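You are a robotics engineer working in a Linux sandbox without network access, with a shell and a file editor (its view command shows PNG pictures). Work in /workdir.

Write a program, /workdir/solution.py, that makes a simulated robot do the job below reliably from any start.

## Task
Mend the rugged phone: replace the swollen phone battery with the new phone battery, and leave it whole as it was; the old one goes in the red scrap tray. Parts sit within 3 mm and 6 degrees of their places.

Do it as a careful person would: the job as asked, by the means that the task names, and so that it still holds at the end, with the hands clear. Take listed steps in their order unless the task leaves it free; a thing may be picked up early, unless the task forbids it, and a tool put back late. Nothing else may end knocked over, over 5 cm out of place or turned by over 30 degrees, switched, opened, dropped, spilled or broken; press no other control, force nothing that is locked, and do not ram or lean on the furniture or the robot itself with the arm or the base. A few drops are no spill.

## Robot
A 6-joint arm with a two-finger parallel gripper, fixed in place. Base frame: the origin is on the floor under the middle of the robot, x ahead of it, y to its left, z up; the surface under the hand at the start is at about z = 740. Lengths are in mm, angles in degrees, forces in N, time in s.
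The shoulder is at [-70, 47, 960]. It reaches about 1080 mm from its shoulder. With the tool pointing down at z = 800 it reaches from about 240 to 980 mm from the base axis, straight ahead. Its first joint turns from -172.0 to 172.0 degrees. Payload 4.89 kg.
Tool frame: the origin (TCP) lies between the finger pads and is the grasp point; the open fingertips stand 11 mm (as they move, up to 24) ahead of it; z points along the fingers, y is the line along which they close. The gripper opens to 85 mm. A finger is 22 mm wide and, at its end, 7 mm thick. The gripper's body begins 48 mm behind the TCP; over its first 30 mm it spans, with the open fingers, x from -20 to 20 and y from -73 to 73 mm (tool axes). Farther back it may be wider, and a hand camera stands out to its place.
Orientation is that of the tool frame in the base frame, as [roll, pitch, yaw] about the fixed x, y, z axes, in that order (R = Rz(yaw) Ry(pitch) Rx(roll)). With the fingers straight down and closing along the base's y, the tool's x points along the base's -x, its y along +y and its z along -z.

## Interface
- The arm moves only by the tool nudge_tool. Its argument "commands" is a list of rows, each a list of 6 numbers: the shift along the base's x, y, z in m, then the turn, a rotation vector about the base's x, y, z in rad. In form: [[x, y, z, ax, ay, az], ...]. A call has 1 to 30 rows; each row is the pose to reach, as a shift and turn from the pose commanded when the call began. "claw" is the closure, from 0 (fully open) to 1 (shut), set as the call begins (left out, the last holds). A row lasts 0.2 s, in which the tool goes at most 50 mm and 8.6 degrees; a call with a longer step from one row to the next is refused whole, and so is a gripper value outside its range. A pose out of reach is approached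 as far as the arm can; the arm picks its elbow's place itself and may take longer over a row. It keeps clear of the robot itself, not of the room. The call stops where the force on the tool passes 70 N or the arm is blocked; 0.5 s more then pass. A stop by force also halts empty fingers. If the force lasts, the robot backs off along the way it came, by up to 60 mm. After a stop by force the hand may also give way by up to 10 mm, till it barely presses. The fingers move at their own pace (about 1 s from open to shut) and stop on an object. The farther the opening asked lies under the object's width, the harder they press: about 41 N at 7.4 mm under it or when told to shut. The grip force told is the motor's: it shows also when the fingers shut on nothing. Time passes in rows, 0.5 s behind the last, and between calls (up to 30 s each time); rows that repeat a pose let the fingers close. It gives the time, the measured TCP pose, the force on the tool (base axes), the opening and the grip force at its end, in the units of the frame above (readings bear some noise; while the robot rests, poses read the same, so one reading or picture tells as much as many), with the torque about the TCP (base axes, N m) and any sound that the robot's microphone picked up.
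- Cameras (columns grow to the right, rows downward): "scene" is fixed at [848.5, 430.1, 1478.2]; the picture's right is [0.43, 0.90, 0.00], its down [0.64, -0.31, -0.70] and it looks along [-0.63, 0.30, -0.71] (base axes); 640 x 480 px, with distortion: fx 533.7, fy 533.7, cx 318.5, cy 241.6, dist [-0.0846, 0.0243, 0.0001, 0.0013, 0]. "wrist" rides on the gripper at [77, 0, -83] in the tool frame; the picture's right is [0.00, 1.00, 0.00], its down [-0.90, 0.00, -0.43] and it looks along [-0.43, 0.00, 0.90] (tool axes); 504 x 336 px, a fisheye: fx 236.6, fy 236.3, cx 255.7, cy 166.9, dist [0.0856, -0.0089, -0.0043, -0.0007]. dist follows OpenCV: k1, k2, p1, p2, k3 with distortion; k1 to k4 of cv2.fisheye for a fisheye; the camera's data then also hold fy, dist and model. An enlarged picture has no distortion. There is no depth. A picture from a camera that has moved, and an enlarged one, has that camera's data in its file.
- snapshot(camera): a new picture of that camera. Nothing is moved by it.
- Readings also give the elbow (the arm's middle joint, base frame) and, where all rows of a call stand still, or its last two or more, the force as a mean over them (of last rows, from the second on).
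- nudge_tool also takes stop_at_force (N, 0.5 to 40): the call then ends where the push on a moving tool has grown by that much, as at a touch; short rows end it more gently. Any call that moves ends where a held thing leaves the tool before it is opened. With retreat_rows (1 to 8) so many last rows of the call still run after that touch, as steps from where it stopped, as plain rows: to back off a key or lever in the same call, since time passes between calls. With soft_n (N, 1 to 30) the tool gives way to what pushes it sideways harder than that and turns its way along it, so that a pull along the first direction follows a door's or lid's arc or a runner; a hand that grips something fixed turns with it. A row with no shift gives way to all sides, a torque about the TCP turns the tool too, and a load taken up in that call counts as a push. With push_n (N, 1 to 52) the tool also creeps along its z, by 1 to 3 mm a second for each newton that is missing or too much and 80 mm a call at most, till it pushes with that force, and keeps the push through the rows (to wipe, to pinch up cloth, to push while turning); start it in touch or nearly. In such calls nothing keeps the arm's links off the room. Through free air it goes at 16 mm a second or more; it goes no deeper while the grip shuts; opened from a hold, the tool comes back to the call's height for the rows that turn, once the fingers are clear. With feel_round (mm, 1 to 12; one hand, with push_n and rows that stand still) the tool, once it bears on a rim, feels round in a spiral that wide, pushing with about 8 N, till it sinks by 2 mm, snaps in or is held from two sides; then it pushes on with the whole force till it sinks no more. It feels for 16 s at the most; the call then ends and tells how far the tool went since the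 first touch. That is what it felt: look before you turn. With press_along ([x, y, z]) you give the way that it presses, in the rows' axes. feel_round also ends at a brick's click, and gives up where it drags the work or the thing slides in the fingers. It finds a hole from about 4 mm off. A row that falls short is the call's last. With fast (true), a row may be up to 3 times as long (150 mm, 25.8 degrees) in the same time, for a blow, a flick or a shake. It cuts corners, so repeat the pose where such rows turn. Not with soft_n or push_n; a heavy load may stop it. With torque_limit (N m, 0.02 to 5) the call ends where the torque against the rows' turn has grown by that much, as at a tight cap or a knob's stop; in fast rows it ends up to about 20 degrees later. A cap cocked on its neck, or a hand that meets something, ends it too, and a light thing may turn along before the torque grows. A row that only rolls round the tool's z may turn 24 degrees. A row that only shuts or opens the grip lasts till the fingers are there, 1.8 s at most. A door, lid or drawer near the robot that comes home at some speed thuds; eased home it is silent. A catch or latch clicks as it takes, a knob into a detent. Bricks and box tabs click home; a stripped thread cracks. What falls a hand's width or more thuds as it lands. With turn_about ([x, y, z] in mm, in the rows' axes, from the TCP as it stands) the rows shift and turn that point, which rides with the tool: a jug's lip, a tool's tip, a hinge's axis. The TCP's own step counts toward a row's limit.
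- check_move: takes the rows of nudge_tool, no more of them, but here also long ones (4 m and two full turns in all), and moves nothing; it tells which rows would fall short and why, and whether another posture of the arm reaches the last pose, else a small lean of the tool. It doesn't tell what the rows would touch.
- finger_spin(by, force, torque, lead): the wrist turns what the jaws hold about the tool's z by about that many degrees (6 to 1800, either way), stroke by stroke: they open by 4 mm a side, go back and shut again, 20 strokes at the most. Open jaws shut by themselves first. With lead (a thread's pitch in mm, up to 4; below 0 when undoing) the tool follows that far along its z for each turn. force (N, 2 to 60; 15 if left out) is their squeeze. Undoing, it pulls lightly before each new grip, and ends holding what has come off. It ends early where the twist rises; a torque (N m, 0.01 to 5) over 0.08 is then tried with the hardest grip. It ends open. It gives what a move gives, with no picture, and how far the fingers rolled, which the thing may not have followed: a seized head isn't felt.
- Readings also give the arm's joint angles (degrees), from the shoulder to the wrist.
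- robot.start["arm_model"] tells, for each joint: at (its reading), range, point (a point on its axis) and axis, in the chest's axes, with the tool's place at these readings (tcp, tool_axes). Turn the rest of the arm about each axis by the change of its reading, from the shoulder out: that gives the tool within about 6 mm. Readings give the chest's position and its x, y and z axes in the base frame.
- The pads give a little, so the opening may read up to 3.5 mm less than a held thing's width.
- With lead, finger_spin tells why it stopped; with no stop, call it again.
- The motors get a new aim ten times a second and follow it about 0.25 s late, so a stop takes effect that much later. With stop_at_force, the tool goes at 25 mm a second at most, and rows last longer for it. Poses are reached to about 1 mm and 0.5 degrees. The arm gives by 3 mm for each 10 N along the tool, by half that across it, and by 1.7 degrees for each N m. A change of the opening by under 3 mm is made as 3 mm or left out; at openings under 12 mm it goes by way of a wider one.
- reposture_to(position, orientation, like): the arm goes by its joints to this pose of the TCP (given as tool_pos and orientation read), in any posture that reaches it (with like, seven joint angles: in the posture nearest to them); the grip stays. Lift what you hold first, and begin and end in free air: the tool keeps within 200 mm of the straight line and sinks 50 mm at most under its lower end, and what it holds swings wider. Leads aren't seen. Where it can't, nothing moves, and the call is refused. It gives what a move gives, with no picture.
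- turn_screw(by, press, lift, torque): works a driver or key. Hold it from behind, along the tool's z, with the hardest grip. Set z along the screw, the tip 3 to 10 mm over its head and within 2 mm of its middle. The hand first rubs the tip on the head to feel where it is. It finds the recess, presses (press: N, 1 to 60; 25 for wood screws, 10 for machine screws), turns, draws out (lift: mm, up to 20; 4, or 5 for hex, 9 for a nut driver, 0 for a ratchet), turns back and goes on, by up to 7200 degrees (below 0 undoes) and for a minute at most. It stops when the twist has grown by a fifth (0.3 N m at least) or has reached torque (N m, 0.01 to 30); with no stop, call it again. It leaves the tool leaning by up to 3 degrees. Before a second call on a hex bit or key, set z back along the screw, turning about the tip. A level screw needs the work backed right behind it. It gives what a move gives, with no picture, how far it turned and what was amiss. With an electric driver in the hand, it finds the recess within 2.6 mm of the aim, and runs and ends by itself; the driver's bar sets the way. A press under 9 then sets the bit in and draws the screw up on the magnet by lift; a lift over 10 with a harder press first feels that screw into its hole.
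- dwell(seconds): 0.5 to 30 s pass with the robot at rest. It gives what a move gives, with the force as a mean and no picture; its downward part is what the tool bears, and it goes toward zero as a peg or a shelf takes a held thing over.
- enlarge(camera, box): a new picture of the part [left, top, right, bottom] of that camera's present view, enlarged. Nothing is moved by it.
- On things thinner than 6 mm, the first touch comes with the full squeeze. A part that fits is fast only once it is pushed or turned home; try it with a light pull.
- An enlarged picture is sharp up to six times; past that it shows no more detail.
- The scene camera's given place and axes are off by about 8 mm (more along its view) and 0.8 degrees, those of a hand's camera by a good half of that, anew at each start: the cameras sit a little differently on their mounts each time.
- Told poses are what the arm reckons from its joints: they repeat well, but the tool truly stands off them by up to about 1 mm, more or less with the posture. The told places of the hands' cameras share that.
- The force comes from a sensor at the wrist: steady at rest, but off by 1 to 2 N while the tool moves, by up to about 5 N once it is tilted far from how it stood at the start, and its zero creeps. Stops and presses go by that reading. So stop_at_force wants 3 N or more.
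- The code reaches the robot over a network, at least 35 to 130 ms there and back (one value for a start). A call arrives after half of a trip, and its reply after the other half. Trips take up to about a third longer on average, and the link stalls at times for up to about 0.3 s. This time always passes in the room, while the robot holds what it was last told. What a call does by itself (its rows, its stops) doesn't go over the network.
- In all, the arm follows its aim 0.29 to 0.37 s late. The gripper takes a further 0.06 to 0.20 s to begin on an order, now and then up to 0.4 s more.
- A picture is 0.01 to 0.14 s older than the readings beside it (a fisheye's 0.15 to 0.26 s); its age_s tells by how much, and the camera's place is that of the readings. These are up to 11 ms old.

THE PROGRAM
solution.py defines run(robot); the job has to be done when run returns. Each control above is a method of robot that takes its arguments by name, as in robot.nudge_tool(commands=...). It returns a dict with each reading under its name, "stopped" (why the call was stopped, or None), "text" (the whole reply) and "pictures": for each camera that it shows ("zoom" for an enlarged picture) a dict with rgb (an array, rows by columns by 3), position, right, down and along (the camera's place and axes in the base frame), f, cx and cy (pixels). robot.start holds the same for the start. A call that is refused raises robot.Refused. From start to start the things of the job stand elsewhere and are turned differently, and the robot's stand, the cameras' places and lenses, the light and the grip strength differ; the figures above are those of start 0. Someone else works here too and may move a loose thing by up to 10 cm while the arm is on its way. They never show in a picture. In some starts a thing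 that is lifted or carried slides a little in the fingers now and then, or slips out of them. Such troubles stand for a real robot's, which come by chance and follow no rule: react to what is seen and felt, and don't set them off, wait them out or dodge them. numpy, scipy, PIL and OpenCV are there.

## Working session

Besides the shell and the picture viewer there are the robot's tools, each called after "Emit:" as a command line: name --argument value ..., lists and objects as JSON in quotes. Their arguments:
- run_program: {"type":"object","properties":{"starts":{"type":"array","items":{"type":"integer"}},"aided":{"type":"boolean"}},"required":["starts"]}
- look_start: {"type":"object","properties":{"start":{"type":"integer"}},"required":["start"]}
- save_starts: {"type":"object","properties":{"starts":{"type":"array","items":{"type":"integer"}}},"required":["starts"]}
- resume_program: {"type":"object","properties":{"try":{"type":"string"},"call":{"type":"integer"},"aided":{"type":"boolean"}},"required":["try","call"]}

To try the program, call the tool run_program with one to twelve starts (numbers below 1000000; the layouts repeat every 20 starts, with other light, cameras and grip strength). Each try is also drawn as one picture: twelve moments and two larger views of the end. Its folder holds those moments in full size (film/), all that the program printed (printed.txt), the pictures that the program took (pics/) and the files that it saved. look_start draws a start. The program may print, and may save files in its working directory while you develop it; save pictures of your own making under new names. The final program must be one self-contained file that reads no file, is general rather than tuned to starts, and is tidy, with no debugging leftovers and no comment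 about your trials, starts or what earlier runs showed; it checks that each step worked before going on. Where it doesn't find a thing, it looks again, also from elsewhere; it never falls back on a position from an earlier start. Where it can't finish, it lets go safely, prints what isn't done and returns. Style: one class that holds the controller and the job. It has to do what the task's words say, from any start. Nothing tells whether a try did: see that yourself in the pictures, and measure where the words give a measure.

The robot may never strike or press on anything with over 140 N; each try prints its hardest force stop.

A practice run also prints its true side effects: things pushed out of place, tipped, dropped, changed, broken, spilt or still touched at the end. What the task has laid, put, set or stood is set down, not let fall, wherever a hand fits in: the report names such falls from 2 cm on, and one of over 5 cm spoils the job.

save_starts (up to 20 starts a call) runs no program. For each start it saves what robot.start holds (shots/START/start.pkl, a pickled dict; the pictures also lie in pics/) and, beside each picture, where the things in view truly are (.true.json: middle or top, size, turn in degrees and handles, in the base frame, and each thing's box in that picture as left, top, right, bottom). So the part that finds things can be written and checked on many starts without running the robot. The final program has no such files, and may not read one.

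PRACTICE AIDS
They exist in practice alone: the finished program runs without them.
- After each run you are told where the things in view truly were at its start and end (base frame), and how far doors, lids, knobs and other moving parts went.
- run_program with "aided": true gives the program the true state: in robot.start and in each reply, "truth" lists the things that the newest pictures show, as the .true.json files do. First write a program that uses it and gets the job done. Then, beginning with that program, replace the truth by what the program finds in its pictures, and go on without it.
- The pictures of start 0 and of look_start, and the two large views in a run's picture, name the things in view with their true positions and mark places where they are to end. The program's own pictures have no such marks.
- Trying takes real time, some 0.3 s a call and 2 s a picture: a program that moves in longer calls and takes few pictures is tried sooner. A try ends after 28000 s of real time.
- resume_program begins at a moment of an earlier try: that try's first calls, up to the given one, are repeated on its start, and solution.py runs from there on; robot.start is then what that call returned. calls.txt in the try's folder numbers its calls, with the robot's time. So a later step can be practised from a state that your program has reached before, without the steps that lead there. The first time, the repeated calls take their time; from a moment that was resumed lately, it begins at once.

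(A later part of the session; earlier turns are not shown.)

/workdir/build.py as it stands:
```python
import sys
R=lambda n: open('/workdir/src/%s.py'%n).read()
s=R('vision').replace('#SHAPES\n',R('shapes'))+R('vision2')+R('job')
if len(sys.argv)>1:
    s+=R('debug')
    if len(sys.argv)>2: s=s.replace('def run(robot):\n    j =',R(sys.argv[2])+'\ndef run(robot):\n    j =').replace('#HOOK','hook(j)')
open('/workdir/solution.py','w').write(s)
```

```bash
cd /workdir; cat src/job.py
```

```text
# How far a fit may stray from its guess: x, y, z and the turns about them.
LYING = (5, 5, 0.15, 0.1, 0.1, 5)
ROUGHLY = (15, 15, 10, 1, 1, 8)
ANYHOW = (10, 10, 10, 10, 10, 10)
HELD = (3, 2, 0.2, 0.2, 0.3, 4)
SLID = (10, 2, 10, 0.3, 10, 4)
SURE = 0.6


class Setback(Exception):
    """A step didn't work."""


class PhoneRepair:
    """Drives the arm and swaps the phone's battery."""

    def __init__(self, robot):
        self.robot = robot
        self.reading = robot.start
        self.aim = self.tool()
        self.mount = np.eye(4)      # correction of the hand camera's told pose
        self.table = TABLE_GUESS
        self.phone = None           # middle of the phone's inside, x away from its camera end
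        self.bench = None           # on the table under the phone, with the robot towards -y
        self.places = {}            # where each thing was last seen
        self.seats = {}             # where the phone's parts sat, by their x in the phone
        self.holding = None
        self.in_hand = None         # the held part's pose in the tool frame
        self.held_width = 0.0
        self.spots = []             # free places on the table for the part at hand
        self.sounds = ""
        self.rest_force = 0.0
        self.first_tool = self.tool()

    # ----- The arm -----

    def tool(self):
        matrix = pose(self.reading["tool_pos"])
        matrix[:3, :3] = Rotation.from_euler("xyz", self.reading["orientation"], degrees=True).as_matrix()
        return matrix

    def wrist_angle(self, target):
        """The last joint's angle at an upright pose, taken nearest to the middle of its range."""
        tool = self.tool()
        swing = np.degrees(np.arctan2(target[1, 3], target[0, 3]) - np.arctan2(tool[1, 3], tool[0, 3]))
        return wrap(self.reading["joint angles"][-1] + swing - yaw_of(target) + yaw_of(tool))

    def nudge(self, poses, **options):
        """Runs one call through these poses and tells whether it was stopped."""
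        rows = [[*((p[:3, 3] - self.aim[:3, 3]) / 1000), *np.radians(turn_of(p @ np.linalg.inv(self.aim)))]
                for p in poses]
        self.reading = self.robot.nudge_tool(commands=[[float(v) for v in row] for row in rows], **options)
        stopped = self.reading["stopped"] is not None
        self.aim = self.tool() if stopped else poses[-1]
        self.sounds += " ".join(line for line in self.reading["text"].splitlines() if line.startswith("heard"))
        if self.holding and self.reading["opening"] < self.held_width - 4:
            part, self.holding = self.holding, None
            self.places[part.name] = self.tool() @ self.in_hand
            raise Setback(f"the {part.name} slipped out of the fingers")
        return stopped

    def glide(self, target, step=40.0, rest=2, **options):
        """Moves in a straight line, turning the way that the wrist allows; tells whether it was stopped."""
        start = self.aim
        spin = wrap(yaw_of(target) - yaw_of(start))
        if abs(spin) > 20:
            spin += 360 * round((self.reading["joint angles"][-1] - self.wrist_angle(target) - spin) / 360)
        lean = turn_of(between(level(yaw=spin) @ start, target))
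        shift = target[:3, 3] - start[:3, 3]
        count = int(max(np.linalg.norm(shift) / step, (abs(spin) + np.linalg.norm(lean)) / 8)) + 1
        poses = []
        for share in np.arange(1, count + 1) / count:
            poses.append(level(yaw=share * spin) @ start @ pose(turn=share * lean))
            poses[-1][:3, 3] = start[:3, 3] + share * shift
        for first in range(0, count, 20):
            if self.nudge(poses[first:first + 20] + poses[-1:] * (rest if first + 20 >= count else 0), **options):
                return True
        return False

    def move(self, target, **options):
        if self.glide(target, **options):
            raise Setback(f"a move was stopped: {self.reading['stopped']}")

    def feel(self, target, step=1.5, force=3.0):
        """Creeps towards the target and tells whether something was touched."""
        return self.glide(target, step=step, rest=1, stop_at_force=force)

    def settle(self, target, tolerance=0.35):
        """Goes to a pose and trims off the sideways error that the joints' friction leaves."""
        self.move(target, step=10)
        for _ in range(3):
            error = (target[:3, 3] - self.tool()[:3, 3]) * [1, 1, 0]
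            if np.linalg.norm(error) < tolerance:
                break
            self.move(pose(0.7 * error) @ self.aim)

    def rise(self, z, step=25.0):
        if z > self.aim[2, 3] + 1:
            self.move(level(z=z - self.aim[2, 3]) @ self.aim, step=step, rest=0)

    def travel(self, target, **options):
        """Goes up, across and down, so that the hand and its load pass over everything on the table."""
        lowest = self.in_hand[2, 3] + CARRY_HEIGHT if self.holding else 24 + CARRY_HEIGHT + 15
        height = max(self.table + lowest, target[2, 3])
        self.rise(height)
        over = level(z=height - target[2, 3]) @ target
        if height > target[2, 3] + 1 or self.aim[2, 3] > height + 60:
            self.move(level(z=self.aim[2, 3] - height) @ over, step=25 if self.holding else 40, rest=0, **options)
        self.move(target, step=25 if self.holding else 40, **options)

    def fingers(self, opening, rows=4):
        self.nudge([self.aim] * rows, claw=closure(opening))

    # ----- The cameras -----

    def view_of(self, picture, on_hand):
        told = pose(picture["position"])
        told[:3, :3] = Rotation.from_matrix(np.column_stack([picture[k] for k in ("right", "down", "along")])).as_matrix()
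        opening = self.reading["opening"]
        return SimpleNamespace(rgb=np.asarray(picture["rgb"], np.float32), f=picture["f"],
                               centre=np.array([picture["cx"], picture["cy"]]), told=told,
                               camera=told @ self.mount if on_hand else told, tool=self.tool() if on_hand else None,
                               opening=opening, tip=fingertip(opening))

    def look(self, point, radius, camera="wrist"):
        """An enlarged picture of what lies within `radius` of a point."""
        lens, on_hand = self.robot.start["pictures"][camera], camera == "wrist"
        eye = self.view_of(lens, False).told
        if on_hand:
            eye = self.tool() @ between(self.first_tool, eye) @ self.mount
        ray = apply(np.linalg.inv(eye), point)
        angle = np.arctan2(np.hypot(*ray[:2]), ray[2])
        off_axis = angle * (1 + lens["dist"][0] * angle ** 2) if on_hand else np.tan(angle)
        centre = np.array([lens["cx"], lens["cy"]]) + lens["f"] * off_axis * ray[:2] / max(np.hypot(*ray[:2]), 1e-6)
        size = np.array(lens["rgb"].shape[1::-1])
        half = np.minimum(max(lens["f"] * np.arctan(radius / np.linalg.norm(ray)), 36), size / 2)
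        centre = np.clip(centre, half, size - half)
        corners = [int(round(v)) for v in (*(centre - half), *(centre + half))]
        return self.view_of(self.robot.enlarge(camera=camera, box=corners)["pictures"]["zoom"], on_hand)

    def look_at(self, thing, place, margin=8.0, camera="wrist"):
        return self.look(apply(place, middle(thing)), extent(thing) + margin, camera)

    def hover(self, place, height, ahead=0.0, **options):
        """Brings the hand, fingers down, `height` over the table above a place."""
        self.travel(level(*place[:2, 3], self.table + height, yaw_of(place)) @ level(x=ahead) @ FINGERS_DOWN, **options)

    def recognise(self, thing, view, centre, half, heights, camera="wrist"):
        """Searches a wide view for a thing and confirms it in an enlarged one."""
        for height in heights:
            frame = level(*centre[:2], self.table + height)
            cell = float(np.clip(extent(thing) / 28, 0.8, 3))
            rough = [fit(view, thing.edges, place, ROUGHLY, 2.5 * cell)
                     for place in candidates(view, thing.edges, frame, half, cell)]
            for guess in sorted((r for r in rough if r.score > 0.4), key=lambda r: -r.score)[:2]:
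                found = identify(self.look_at(thing, guess.place, 15, camera), thing, guess.place, ROUGHLY)
                if found.score > SURE:
                    return found.place
        return None

    def from_scene(self, thing, centre, half, height):
        return self.recognise(thing, self.look(np.r_[centre[:2], self.table], 1e4, "scene"), centre, half, [height], "scene")

    def search(self, thing):
        """Looks for a thing around its last place, and then all over the bench."""
        spots = [self.bench @ level(x, y) for x in (0, -190, 190) for y in (20, -170)]
        last = self.places.get(thing.name)
        if last is None:
            last = self.from_scene(thing, self.bench[:3, 3], 450, 0)
        if last is not None:
            x, y, _ = between(self.bench, last)[:3, 3]
            spots = [self.bench @ level(x, min(y, 90), 0, yaw) for yaw in (0, 90)] + spots
        for spot in spots + [spot @ level(yaw=90) for spot in spots[-6:]]:
            self.hover(spot, 230, ahead=20, claw=0.0)
            view = self.look(spot[:3, 3], 230)
            place = self.recognise(thing, view, spot[:3, 3], 170, (0, PHONE_FLOOR + 4, 13))
            if place is not None:
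                self.places[thing.name] = place
                return place
        raise Setback(f"the {thing.name} wasn't found")

    def support(self, thing, point):
        """The height on which a thing rests if it lies flat at a point."""
        if gap_to(COVER, self.phone, point) < 0:
            return self.phone[2, 3]
        in_tray = thing is not TRAY and TRAY.name in self.places and gap_to(TRAY, self.places[TRAY.name], point) < 0
        return self.table + TRAY_FLOOR * in_tray

    def measure(self, thing, guess):
        """The pose of a thing near `guess`, or None. It is taken to lie flat unless the picture says otherwise."""
        view = self.look_at(thing, guess, 14)
        flat = identify(view, thing, level(*guess[:2, 3], self.support(thing, guess[:3, 3]), yaw_of(guess)), LYING, 5)
        loose = max((identify(view, thing, start, ANYHOW, reach) for start, reach in ((flat.place, 1.5), (guess, 4))),
                    key=lambda found: found.score)
        offset = between(flat.place, loose.place)
        if flat.score > SURE and (flat.score > loose.score - 0.15 or (abs(offset[2, 3]) < 1.5 and tilt_of(offset) < 3)):
            self.places[thing.name] = level(*flat.place[:3, 3], yaw_of(flat.place))
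        elif loose.score > SURE:
            self.places[thing.name] = loose.place
        else:
            return None
        return self.places[thing.name]

    # ----- Getting to know the phone -----

    def find_phone(self):
        """Finds the closed phone with the scene camera, else with the hand's, staying above the leaflet."""
        scene = self.robot.start["pictures"]["scene"]
        centre = scene["position"] + scene["along"] * (self.table - scene["position"][2]) / scene["along"][2]
        self.rise(self.table + 320)
        bearing = np.degrees(np.arctan2(centre[1], centre[0]))
        for offset in (None, 0, -28, 28, -56, 56):
            if offset is not None:
                spot = level(yaw=bearing + offset) @ level(x=580)
                self.hover(spot, 320)
                view = self.look(np.r_[spot[:2, 3], self.table], 1e4)
                place = self.recognise(COVER, view, spot[:3, 3], 250, [PHONE_FLOOR])
                if place is not None:
                    return place
            hint = self.from_scene(COVER, centre, 550, PHONE_FLOOR)
            if hint is not None:
                self.hover(self.upright(hint), 320)
                found = fit(self.look_at(COVER, hint, 50), COVER.edges, hint, (30, 30, 10, 1, 1, 8), 25)
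                found = fit(self.look_at(COVER, found.place, 15), COVER.edges, found.place, ROUGHLY)
                if found.score > SURE:
                    return found.place
        raise Setback("the phone wasn't found")

    def upright(self, place, limit=90):
        """The level frame at a place, turned round if the wrist would else be twisted past `limit`."""
        frame = level(*place[:3, 3], yaw_of(place))
        return frame if abs(self.wrist_angle(frame @ FINGERS_DOWN)) <= limit else frame @ level(yaw=180)

    def calibrate(self, cover):
        """Feels the phone's height, then solves for its pose and the camera's mounting from several sides."""
        facing = 0 if np.linalg.inv(cover)[1, 3] < 0 else 180
        self.bench = level(*cover[:2, 3], self.table, yaw_of(cover) + facing)
        self.hover(self.bench, cover[2, 3] - self.table + COVER.height + 48, claw=closure(14))
        if not self.feel(level(z=-50) @ self.aim, step=2.5):
            raise Setback("the phone's cover wasn't felt")
        floor = self.tool()[2, 3] - fingertip(self.reading["opening"]) - COVER.height
        self.table = floor - PHONE_FLOOR
        sightings = []
        for yaw, height, ahead in ((0, 200, -100), (0, 200, 50), (90, 130, 10), (180, 130, 10), (180, 200, 30), (0, 110, 10)):
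            self.hover(self.bench @ level(yaw=yaw), height, ahead, claw=0.0)
            view = self.look_at(COVER, cover, 12)
            found = fit(view, COVER.edges, cover, (15, 15, 10, 2, 2, 8), 12)
            found = fit(view, COVER.edges, found.place, ANYHOW, 1.5)
            if found.score > SURE:
                sightings.append((view, found.hits))
        if len(sightings) < 5:
            raise Setback("the phone wasn't seen well enough")

        def phone(values):
            return level(cover[0, 3] + values[6], cover[1, 3] + values[7], floor, yaw_of(cover) + values[8])

        def errors(values):
            for view, _ in sightings:
                view.camera = view.told @ pose(values[:3], values[3:6])
            return np.concatenate([misses(view, hits, phone(values)) for view, hits in sightings])

        values = np.zeros(9)
        for scale in (5, 1, 0.4):
            values = robust_fit(errors, np.concatenate([hits.weight for _, hits in sightings]), values,
                                (10, 10, 10, 1, 1, 1, 20, 20, 5), scale)
        if np.median(np.abs(errors(values))) > 0.4:
            raise Setback("the views of the phone don't agree")
        self.mount, self.phone = pose(values[:3], values[3:6]), phone(values)
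        self.bench = self.phone @ level(z=-PHONE_FLOOR, yaw=facing)
        self.places[JIG.name] = self.bench
        for part in (COVER, SHIELD, PLUG, OLD_BATTERY):
            self.places[part.name] = self.seat(part)

    def seat(self, part):
        return self.seats.get(part.seat, self.phone @ level(x=part.seat))

    def note_seat(self, part, place):
        """Keeps where a part was first seen in the phone, for that is where it has to go back."""
        if self.is_seated(part, place):
            self.seats.setdefault(part.seat, level(*place[:2, 3], self.phone[2, 3], yaw_of(self.phone)))

    def is_seated(self, part, place):
        offset = between(self.seat(part), place)
        return np.linalg.norm(offset[:3, 3]) < 1.6 and np.linalg.norm(turn_of(offset)) < 2.5

    # ----- Handling parts -----

    def observe(self, thing):
        """Brings the hand over a thing and returns its pose, searching for it if it has moved."""
        place = self.places.get(thing.name)
        for _ in range(3):
            if place is None:
                place = self.search(thing)
            height = place[2, 3] - self.table + thing.height + 30 + 0.6 * extent(thing)
            self.hover(self.upright(place, self.twist_limit(thing)), max(height, 75), ahead=10, claw=0.0)
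            place = self.measure(thing, place)
            if place is not None:
                return place
        raise Setback(f"the {thing.name} can't be made out")

    @staticmethod
    def twist_limit(thing):
        return 140 if thing.snaps else 90

    def grasp_for(self, part, place):
        """The tool pose and width at which to take a part: by its sides, or by its ends if the sides are hemmed in."""
        x, tip, width = part.grip
        x0, x1, _ = part.outline
        options = []
        for frame, span in ((place @ level(x, 0, tip), width), (place @ level((x0 + x1) / 2, 0, tip, 90), x1 - x0)):
            pads = apply(frame, [(u, side * (span / 2 + v), 0) for u in (-11, 0, 11) for v in (0, 11) for side in (-1, 1)])
            room = min([gap_to(other, self.places[other.name], pads).min() for other in LOOSE + [JIG, TRAY]
                        if other is not part and other.name in self.places and
                        self.places[other.name][2, 3] < place[2, 3] + 2 < self.places[other.name][2, 3] + other.height],
                       default=10)
            if abs(self.wrist_angle(frame @ FINGERS_DOWN)) > self.twist_limit(part):
                frame = frame @ level(yaw=180)
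            options.append((room, frame @ level(z=fingertip(span)) @ FINGERS_DOWN, span))
        by_sides = part is COVER or place[2, 3] > self.table + 2 or options[0][0] > min(3, options[1][0])
        return options[0 if by_sides else 1][1:] + (by_sides,)

    def pick(self, part, place):
        """Takes a part and lifts it; tells whether it sits in the fingers as it must for fitting."""
        self.note_seat(part, place)
        grasp, width, by_sides = self.grasp_for(part, place)
        above = grasp @ level(z=part.grip[1] - part.height - 6)
        self.travel(above, claw=closure(width + 9))
        self.settle(above, 0.6)
        self.feel(self.aim @ level(z=between(above, grasp)[2, 3]), step=3, force=4)
        short = between(self.tool(), grasp)[2, 3]
        if short > 2.5:
            raise Setback(f"the fingers found no room beside the {part.name}")
        self.fingers(0, rows=5)
        if abs(self.reading["opening"] - width) > 3.5:
            self.fingers(width + 9)
            raise Setback(f"the fingers didn't close on the {part.name}")
        seen = between(self.tool(), place)
        self.in_hand = level(y=-seen[1, 3]) @ seen
        self.holding, self.held_width = part, width
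        self.check_grip(part)
        self.move(self.aim @ level(z=-10), step=2, rest=0)
        return by_sides and short < 1.5

    def release(self):
        part, self.holding = self.holding, None
        self.places[part.name] = self.tool() @ self.in_hand
        self.fingers(self.held_width + 8)
        self.move(level(z=part.height + 5) @ self.aim, step=6, rest=0)

    def tool_for(self, place):
        return place @ np.linalg.inv(self.in_hand)

    def set_down(self, place):
        """Lowers the held part till it stands at a place, and lets go; tells whether the place was free."""
        self.travel(self.tool_for(level(z=CARRY_HEIGHT + self.table - place[2, 3]) @ place))
        touched = self.feel(self.tool_for(level(z=10) @ place), step=5, force=4) or self.feel(self.tool_for(level(z=-8) @ place))
        if touched and (self.tool() @ self.in_hand)[2, 3] > place[2, 3] + 7.5:
            return False
        self.release()
        return True

    def free_spots(self, part):
        """Bare places for a part in front of the phone, the nearest first."""
        x0, x1, half = part.outline
        need, cell, span = np.array([(x1 - x0) / 2 + 22, half + 30]), 2.0, (260, 160)
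        spots = []
        for x in (0, -170, 170):
            frame = self.bench @ level(x, -170)
            self.hover(frame, 260, ahead=20, claw=0.0)
            free = bare_table(self.look(frame[:3, 3], 1e4), frame, span, cell)
            grid = np.dstack(np.meshgrid(*(np.arange(-s, s + 1, cell) for s in span), 0)).astype(float)
            points = apply(frame, grid)
            for other in LOOSE + [JIG, TRAY]:
                if other.name in self.places:
                    free &= gap_to(other, self.places[other.name], points) > 0
            free = cv2.erode(free.astype(np.uint8), np.ones(2 * (need[::-1] / cell).astype(int) + 1), borderValue=0) > 0
            for point in sorted(points[free], key=lambda p: np.linalg.norm(p - self.bench[:3, 3])):
                if all(np.linalg.norm(point - spot) > 60 for spot in spots):
                    spots.append(point)
            if len(spots) >= 2:
                break
        if not spots:
            raise Setback(f"there is no room to put the {part.name} down")
        return [level(*spot, yaw_of(self.phone)) @ level(x=-(x0 + x1) / 2) for spot in spots[:4]]

    def park(self, spots):
        if not any(self.set_down(spot) for spot in spots):
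            raise Setback("no place on the table was free")

    def check_grip(self, part):
        """Measures where the held part sits in the fingers; tells whether it has kept its height and lean."""
        expected = self.tool() @ self.in_hand
        view = self.look_at(part, expected, 6)
        found = fit(view, part.edges, expected, HELD, 3)
        loose = fit(view, part.edges, found.place, SLID, 4)
        if found.score < max(SURE, loose.score - 0.2):
            if loose.score > SURE:
                self.in_hand = between(self.tool(), loose.place)
            return False
        self.in_hand = between(self.tool(), found.place)
        return True

    def height_over_seat(self, part):
        return between(self.seat(part), self.tool() @ self.in_hand)[2, 3]

    def press(self, force):
        """Pushes down till the force is reached or a catch snaps."""
        for _ in range(6):
            missing = force - self.reading["wrist_force"][2] + self.rest_force
            if missing < 2 or "snap" in self.sounds:
                break
            self.glide(level(z=-min(missing / 2.6, 4)) @ self.aim, step=1.5)

    def relax(self):
        self.move(level(z=self.tool()[2, 3] - 0.7 - self.aim[2, 3]) @ self.aim, step=5, rest=1)

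    def insert(self, part):
        """Lowers the held part into its seat and presses it home; tells whether it went in."""
        seat = self.seat(part)
        self.travel(self.tool_for(level(z=10) @ seat))
        for dx, dy in ((0, 0), (0, 0), (1, 0), (-1, 0), (0, 1), (0, -1)):
            if not self.check_grip(part):
                return False
            self.settle(self.tool_for(seat @ level(dx, dy, 6)))
            self.sounds, self.rest_force = "", self.reading["wrist_force"][2]
            self.feel(level(z=-9) @ self.aim, step=1)
            self.press(8)
            if self.height_over_seat(part) < (2.3 if part.snaps else 1.6):
                if part.snaps:
                    self.press(40)
                if not part.snaps or "snap" in self.sounds:
                    self.relax()
                    self.release()
                    return True
            self.move(self.tool_for(level(z=10) @ seat), step=4)
        return False

    # ----- The job -----

    def take_out(self, part):
        """Takes a part off the phone and stands it on the table."""
        place = self.observe(part)
        if place[2, 3] > self.table + 2.5:
            self.pick(part, place)
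            self.park(self.spots)
            place = self.observe(part)
        if place[2, 3] > self.table + 2.5:
            raise Setback(f"the {part.name} doesn't lie on the table")

    def is_scrapped(self):
        place = self.observe(OLD_BATTERY)
        corners = apply(place, [(x, y, 0) for x in OLD_BATTERY.outline[:2] for y in (-23, 23)])
        return place[2, 3] < self.table + 15 and gap_to(TRAY, self.observe(TRAY), corners).max() < 0

    def scrap(self, part):
        """Lays the swollen battery in the tray."""
        if between(self.bench, self.places[part.name])[2, 3] < 15 and self.is_scrapped():
            return
        tray = self.upright(self.observe(TRAY))
        self.pick(part, self.observe(part))
        held = wrap(yaw_of(self.tool() @ self.in_hand) - yaw_of(tray))
        if not self.set_down(level(*tray[:2, 3], self.table + TRAY_FLOOR, yaw_of(tray) + 180 * (abs(held) > 90))):
            raise Setback("something is in the way over the tray")
        if not self.is_scrapped():
            raise Setback("the swollen battery isn't in the tray")

    def put_in(self, part):
        """Fits a part into the phone."""
        if not self.pick(part, self.observe(part)) or not self.insert(part):
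            raise Setback(f"the {part.name} has to be taken anew")
        if not self.is_seated(part, self.observe(part)):
            raise Setback(f"the {part.name} isn't in its seat")

    def let_go(self):
        """Stands whatever is held on the table and draws the hand back."""
        if self.holding:
            self.park(self.spots)
        self.rise(self.table + 200)

    def persist(self, step, part):
        for _ in range(6):
            try:
                self.let_go()
                self.spots = self.free_spots(part)
                return step(part)
            except Setback as setback:
                print(f"Trying again: {setback}.")
        raise Setback(f"gave up on the {part.name}")

    def run(self):
        steps = [("take off the back cover", self.take_out, COVER),
                 ("take off the connector shield", self.take_out, SHIELD),
                 ("unplug the battery connector", self.take_out, PLUG),
                 ("put the swollen battery in the scrap tray", self.scrap, OLD_BATTERY),
                 ("put in the new battery", self.put_in, NEW_BATTERY),
                 ("plug in the battery connector", self.put_in, PLUG),
                 ("fit the connector shield", self.put_in, SHIELD),
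                 ("fit the back cover", self.put_in, COVER),
                 ("see that the swollen battery is still in the tray", self.scrap, OLD_BATTERY)]
        try:
            self.calibrate(self.find_phone())
            while steps:
                self.persist(*steps[0][1:])
                print(f"Done: {steps.pop(0)[0]}.")
        except (Setback, self.robot.Refused) as trouble:
            print(f"Stopped: {trouble}. Not done: {'; '.join(step[0] for step in steps)}.")
        try:
            self.let_go()
        except (Setback, self.robot.Refused) as trouble:
            print(f"The hand isn't clear: {trouble}.")


def closure(opening):
    return float(np.clip(1 - opening / 85, 0, 1))


LOOSE = [COVER, SHIELD, PLUG, OLD_BATTERY, NEW_BATTERY]


def run(robot):
    PhoneRepair(robot).run()
```

```bash
cd /workdir; cat /tmp/exp.py; cat vt.py show.py rep.py; ls runs | tail -30; cat t5.py
```

```text
def run(robot):
    j = _S['job'] = PhoneRepair(robot); _S['calls'] = 0
    import builtins
    class R:
        Refused=robot.Refused
        def __getattr__(s,n): return getattr(robot,n)
    r=R(); st=robot.nudge_tool(commands=[[0]*6]); j.reading=st; j.aim=j.tool(); j.first_tool=j.tool()
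    r.start=dict(st,pictures=robot.snapshot(camera='wrist')['pictures']); j.robot=r
    j.mount=pose([1.17, -1.71, -5.8],[0.13, -0.54, 0.31]); j.phone=level(311.12, 594.47, 762.5,-.05); j.table=740.5; j.bench=j.phone@level(z=-22)
    for th,T in ((SHIELD,j.phone@level(-153.67,-72.34,-22)),(PLUG,j.phone@level(116.19,-97.72,-22,.47))):
        for yaw in (0,90,135,180):
            j.hover(level(*T[:3,3],yaw),60,ahead=-110 if (th is SHIELD and yaw in (0,90)) or (th is PLUG and yaw) else -60,claw=0.0)
            j.look_at(th,T,6)
    pickle.dump((_VIEWS, _LOG), open('log.pkl', 'wb'))
import json, glob, sys, time
R_=lambda n: open('/workdir/src/%s.py'%n).read(); exec(R_('vision').replace('#SHAPES',R_('shapes'))+R_('vision2')+R_('job'))
np.set_printoptions(suppress=True,precision=2,linewidth=200)
def loadv(f,dl=np.zeros(6),opening=85):
    d=json.load(open(f[:-4]+'.json')); R=np.c_[d['right'],d['down'],d['along']]; u,_,v=np.linalg.svd(R)
    cam=np.eye(4); cam[:3,:3]=u@v; cam[:3,3]=d['position']
    M=np.eye(4); M[:3,:3]=np.array([[0,1,0],[-.9034,0,-.4288],[-.4288,0,.9034]]).T; M[:3,3]=[75.8,-.73,-83]
    return SimpleNamespace(rgb=cv2.imread(f)[:,:,::-1].astype(np.float32),camera=cam@pose(dl[:3],dl[3:]),told=cam,f=d['f'],centre=np.array([d['cx'],d['cy']]),tool=cam@np.linalg.inv(M),opening=opening,tip=np.interp(opening,[0,20,28,36.3,46.5,60.9,70.5,85.2],[24,24,23.6,23,21.7,18.7,16.1,11]))
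def p6(T): return np.r_[T[:3,3],Rotation.from_matrix(T[:3,:3]).as_euler('xyz',degrees=True)]
def draw(v,r,W=400):
    k=W/v.rgb.shape[1]; im=cv2.resize(v.rgb[:,:,::-1].astype(np.uint8),None,fx=k,fy=k,interpolation=cv2.INTER_AREA if k<1 else cv2.INTER_CUBIC)
    if r is not None and r.hits is not None:
        m=misses(v,r.hits,r.place)
        for u,w,e in zip(project(v,apply(r.place,r.hits.points)),r.hits.weight,m):
            cv2.circle(im,tuple(np.round(((u+.5)*k-.5)*16).astype(int)),20,(0,255,0) if w>.5 and abs(e)<max(.22,1.25*r.hits.size) else (255,0,255),-1,cv2.LINE_AA,4)
    return im
def sheet(ims,n,out='/workdir/v/m.png'):
    H=max(i.shape[0] for i in ims); ims=[np.pad(i,((0,H-i.shape[0]),(0,0),(0,0))) for i in ims]
    while len(ims)%n: ims.append(ims[0]*0)
    cv2.imwrite(out,np.vstack([np.hstack(ims[i:i+n]) for i in range(0,len(ims),n)]))
def groups(E):
    g=np.r_[0,np.cumsum((np.linalg.norm(np.diff(E[:,3:6],axis=0),axis=1)>.5)|(np.abs(np.diff(E[:,2]))>.01))]; return g
import pickle
def loadlog(d):
    import os
    d=d if os.path.isdir(d) else "/workdir/runs/%03d_start%s"%(int(d.split(":")[0]),d.split(":")[1])
    V,L=pickle.load(open(d+'/log.pkl','rb'))
    return {n:SimpleNamespace(**{**v,'rgb':cv2.imdecode(v['rgb'],1).astype(np.float32),'n':n}) for n,v in V.items()},L
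THINGS={t.name:t for t in LOOSE+[TRAY]}
from vt import *
V,L=loadlog(sys.argv[1]); ims=[]
for n in map(int,sys.argv[2:]):
    es=[e for e in L if e['n']==n]; r=None
    if es:
        e=max(es,key=lambda e:e['score']); V[n].camera=e['camera']; r=fit(V[n],THINGS[e['name']].edges,e['guess'],e['spread'],e['reach']); print(n,e['name'],r.score,p6(between(e['phone'],r.place)) if e['phone'] is not None else p6(r.place))
    im=draw(V[n],r,500); cv2.putText(im,str(n),(5,20),0,.7,(0,255,255),2); ims.append(im)
sheet(ims,min(3,len(ims)))
import sys,glob,re
for d in sorted(glob.glob('/workdir/runs/%03d_start*'%int(sys.argv[1])),key=lambda d:int(d.split('start')[-1])):
    L=open(d+'/log.txt').read().splitlines(); print('==',d.split('/')[-1], 'done',sum(l.startswith('Done') for l in L),'searches',sum('> search' in l for l in L))
    last=None
    for l in L:
        if l.startswith(('Trying','Stopped','CRASH','The hand')) or 'left the tool' in l or 'thud' in l or ('GRIP' in l and 'False' in l) or ('MEASURE' in l and ('None' in l or '0.0, 0.0,' not in l)): print('   ',l.strip()[:170])
        if 'GRIP' in l:
            v=eval(l[l.index('['):]); n=l.split('GRIP')[1].split('[')[0].rsplit(' ',2)[0]
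            if last and last[0]==n and max(abs(a-b) for a,b in zip(v,last[1]))>.8: print('    SLID',n,last[1],v)
            last=(n,v)
        if '> pick' in l: last=None
    H=[l.split()[1:] for l in L if 'HEIGHT' in l]
    print('    H',' | '.join('%s (%.1f,%.1f)'%(h[0],float(h[1][1:-1]),float(h[2][:-1])) for h in H))
002_start0
003_start12
004_start12
005_start12
006_start12
007_start12
008_start12
009_start12
010_start12
011_start12
011_start2
011_start6
011_start7
012_start0
012_start1
012_start10
012_start11
012_start13
012_start14
012_start16
012_start3
012_start4
012_start5
012_start8
012_start9
from vt import *
for s in (9,11,4,5,13,10):
    V,L=loadlog('12:%d'%s)
    P=L[-1]['phone']; M=L[-1]['mount']
    lever=between(V[4].told,V[4].tool)[:3,3]
    # repeated measurements of things that do not move: the cover in place (calibration + measure + grip)
    ns=sorted({e['n'] for e in L if e['name']=='back cover' and e['score']>.8 and V[e['n']].tool is not None and np.linalg.norm(between(P,e['place'])[:2,3])<20 and (e['holding'] is None or abs(between(P,e['place'])[2,3])<2)})
    for mode in (0,1):
        S=[]
        for n in ns:
            v=V[n]; v.camera=v.told@M; r=fit(v,COVER.edges,P,ANYHOW,2)
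            t=v.told.copy()
            if mode: t[:3,3]=v.tool[:3,3]-t[:3,:3]@lever
            S.append((v,r.hits,t))
        def errors(x,each=False):
            for v,h,t in S: v.camera=t@pose(x[:3],x[3:6])
            E=[misses(v,h,P@level(x[6],x[7],0,x[8])) for v,h,t in S]
            return E if each else np.concatenate(E)
        x=np.zeros(9)
        for sc in (5,1,.4): x=robust_fit(errors,np.concatenate([h.weight for v,h,t in S]),x,(10,10,10,1,1,1,20,20,5),sc)
        print(s,mode,'rms %.3f'%np.sqrt(np.mean(errors(x)**2)),x[:6],p6(P@level(x[6],x[7],0,x[8]))[[0,1,5]],np.array([np.sqrt(np.mean(e**2)) for e in errors(x,1)]))
```

Emit:
resume_program --try "011_start12" --call 131

```text
start 12: the program ran to its end; ended at 229 s after 34 calls; force stops 0; side effects: none; picture: runs/013_start12/film.png
truly, at the start (base frame, mm): new phone battery middle [349.0, 718.0, 744.0], turned -20.0 degrees; phone back cover middle [310.0, 595.0, 776.0], turned 0.0 degrees; red scrap tray top [535.0, 610.0, 744.0], turned 0.0 degrees
truly, at the end (base frame, mm): new phone battery middle [349.0, 718.0, 744.0], turned -20.0 degrees; battery connector middle [434.0, 497.0, 745.0], turned 0.0 degrees; connector shield middle [157.0, 523.0, 746.0], turned 0.0 degrees; phone back cover middle [336.0, 389.0, 753.0], turned -1.0 degrees; swollen phone battery middle [535.0, 610.0, 748.0], turned 0.0 degrees; red scrap tray top [535.0, 610.0, 744.0], turned 0.0 degrees; scrap tray middle [535.0, 610.0, 751.0], turned 0.0 degrees; speed controller middle [735.0, 570.0, 744.0], turned 0.0 degrees; flight controller middle [735.0, 660.0, 744.0], turned 0.0 degrees; motor arm middle [856.0, 561.0, 757.0], turned -178.0 degrees; drone camera middle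 [735.0, 732.0, 752.0], turned 0.0 degrees; motor arm middle [856.0, 620.0, 757.0], turned 178.0 degrees; motor arm middle [856.0, 684.0, 757.0], turned -179.0 degrees; motor arm middle [856.0, 745.0, 757.0], turned 179.0 degrees; leaflet middle [309.0, 868.0, 873.0], turned 1.0 degrees
 j6 76.9  
    #5 t196 [-153.36, -182.4, 58.4, 0.1, -0.1, 89.55] err [0.2, -0.1, 0.4] F [-0.5, -0.1, -0.1] op 85.2 0.1 j6 -31.4  
    #6 t198 [-153.26, -181.9, 38.2, -0.0, -0.1, 89.45] err [0.3, 0.4, 0.2] F [-0.1, 0.4, 0.6] op 85.2 0.0 j6 -31.2  
    #8 t199 [-153.46, -182.1, 58.4, -0.0, -0.1, 89.45] err [0.1, 0.2, 0.4] F [-0.7, 0.2, -0.4] op 85.2 0.1 j6 -31.2  
    #9 t201 [-111.32, -115.07, 58.3, -0.1, 0.1, 134.75] err [-0.1, -0.3, 0.3] F [-0.1, -0.4, 0.4] op 85.2 0.0 j6 -76.4  
    #10 t202 [-111.42, -114.57, 38.4, -0.1, 0.1, 134.65] err [-0.2, 0.2, 0.4] F [-0.6, 0.1, 0.6] op 85.2 0.1 j6 -76.3  
    #12 t203 [-111.52, -114.87, 57.8, -0.1, 0.1, 134.65] err [-0.3, -0.1, -0.2] F [-0.2, 0.3, -0.2] op 85.2 0.0 j6 -76.3  
    #13 t205 [-93.76, -72.25, 58.1, 0.1, 0.1, 179.65] err [-0.1, 0.0, 0.1] F [0.1, -0.2, 1.0] op 85.2 0.0 j6 -120.5  
    #14 t206 [-93.76, -72.45, 38.3, -0.0, 0.1, 179.65] err [-0.1, -0.2, 0.3] F [-0.8, 0.8, 0.5] op 85.2 0.2 j6 -120.5  
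    #16 t207 [-93.76, -72.45, 58.3, -0.1, 0.1, 179.65] err [-0.1, -0.2, 0.3] F [-0.3, 0.3, -0.4] op 85.2 0.1 j6 -120.5  
    #17 t212 [36.56, -94.24, 58.2, 0.1, 0.2, 23.35] err [-0.1, 0.2, 0.2] F [-0.7, 0.8, -0.3] op 85.2 0.1 j6 23.3  
    #18 t213 [55.87, -98.12, 58.1, 0.1, 0.3, -0.15] err [-0.3, -0.3, 0.1] F [-0.3, 0.4, 0.0] op 85.2 0.1 j6 45.1  
    #19 t215 [56.17, -97.92, 38.3, 0.1, 0.2, -0.05] err [-0.0, -0.1, 0.3] F [-0.2, 0.7, 0.4] op 85.2 0.0 j6 45.0  
    #21 t216 [56.37, -97.62, 58.2, 0.1, 0.2, -0.05] err [0.2, 0.2, 0.2] F [-0.2, 0.2, 0.2] op 85.2 0.1 j6 45.0  
    #22 t219 [116.26, -207.87, 58.4, 0.1, -0.0, 89.75] err [-0.0, -0.1, 0.4] F [0.1, 0.5, 0.5] op 85.2 0.0 j6 -57.8  
    #23 t220 [116.26, -207.57, 38.2, 0.1, 0.1, 89.65] err [-0.0, 0.2, 0.2] F [-0.7, 0.4, 1.0] op 85.2 0.0 j6 -57.6  
    #25 t221 [115.86, -207.77, 57.7, 0.1, 0.1, 89.65] err [-0.4, -0.0, -0.3] F [0.2, 0.4, 0.2] op 85.2 0.0 j6 -57.6  
    #26 t223 [194.03, -175.4, 58.0, -0.0, 0.0, 134.95] err [-0.0, 0.0, 0.0] F [-0.2, 0.3, 0.0] op 85.2 0.0 j6 -104.3  
    #27 t224 [194.03, -175.5, 38.0, -0.1, 0.0, 134.85] err [-0.0, -0.1, 0.0] F [-0.6, 0.5, 0.3] op 85.2 0.0 j6 -104.2  
    #29 t225 [193.53, -175.7, 58.1, -0.1, 0.0, 134.85] err [-0.5, -0.3, 0.1] F [-0.4, 0.7, -0.4] op 85.2 0.0 j6 -104.2  
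    #30 t227 [226.07, -97.67, 58.0, -0.2, -0.1, 179.95] err [-0.1, -0.0, 0.0] F [-0.1, 0.1, 0.2] op 85.2 0.0 j6 -145.1  
    #31 t229 [225.97, -97.87, 38.1, -0.2, -0.1, 179.85] err [-0.2, -0.2, 0.1] F [0.1, 0.0, 0.9] op 85.2 0.1 j6 -145.0
```

```bash
cd /workdir; python3 build.py; python3 show.py 13:12 0 1 2 3 4 5 6 7; ls runs/013_start12 runs/013_start12/pics
```

```text
runs/013_start12:
calls.txt
film
film.png
log.pkl
pics
printed.txt
solution.py

runs/013_start12/pics:
161_wrist.json
161_wrist.png
164_zoom.json
164_zoom.png
169_zoom.json
169_zoom.png
173_zoom.json
173_zoom.png
177_zoom.json
177_zoom.png
183_zoom.json
183_zoom.png
187_zoom.json
187_zoom.png
192_zoom.json
192_zoom.png
196_zoom.json
196_zoom.png
```

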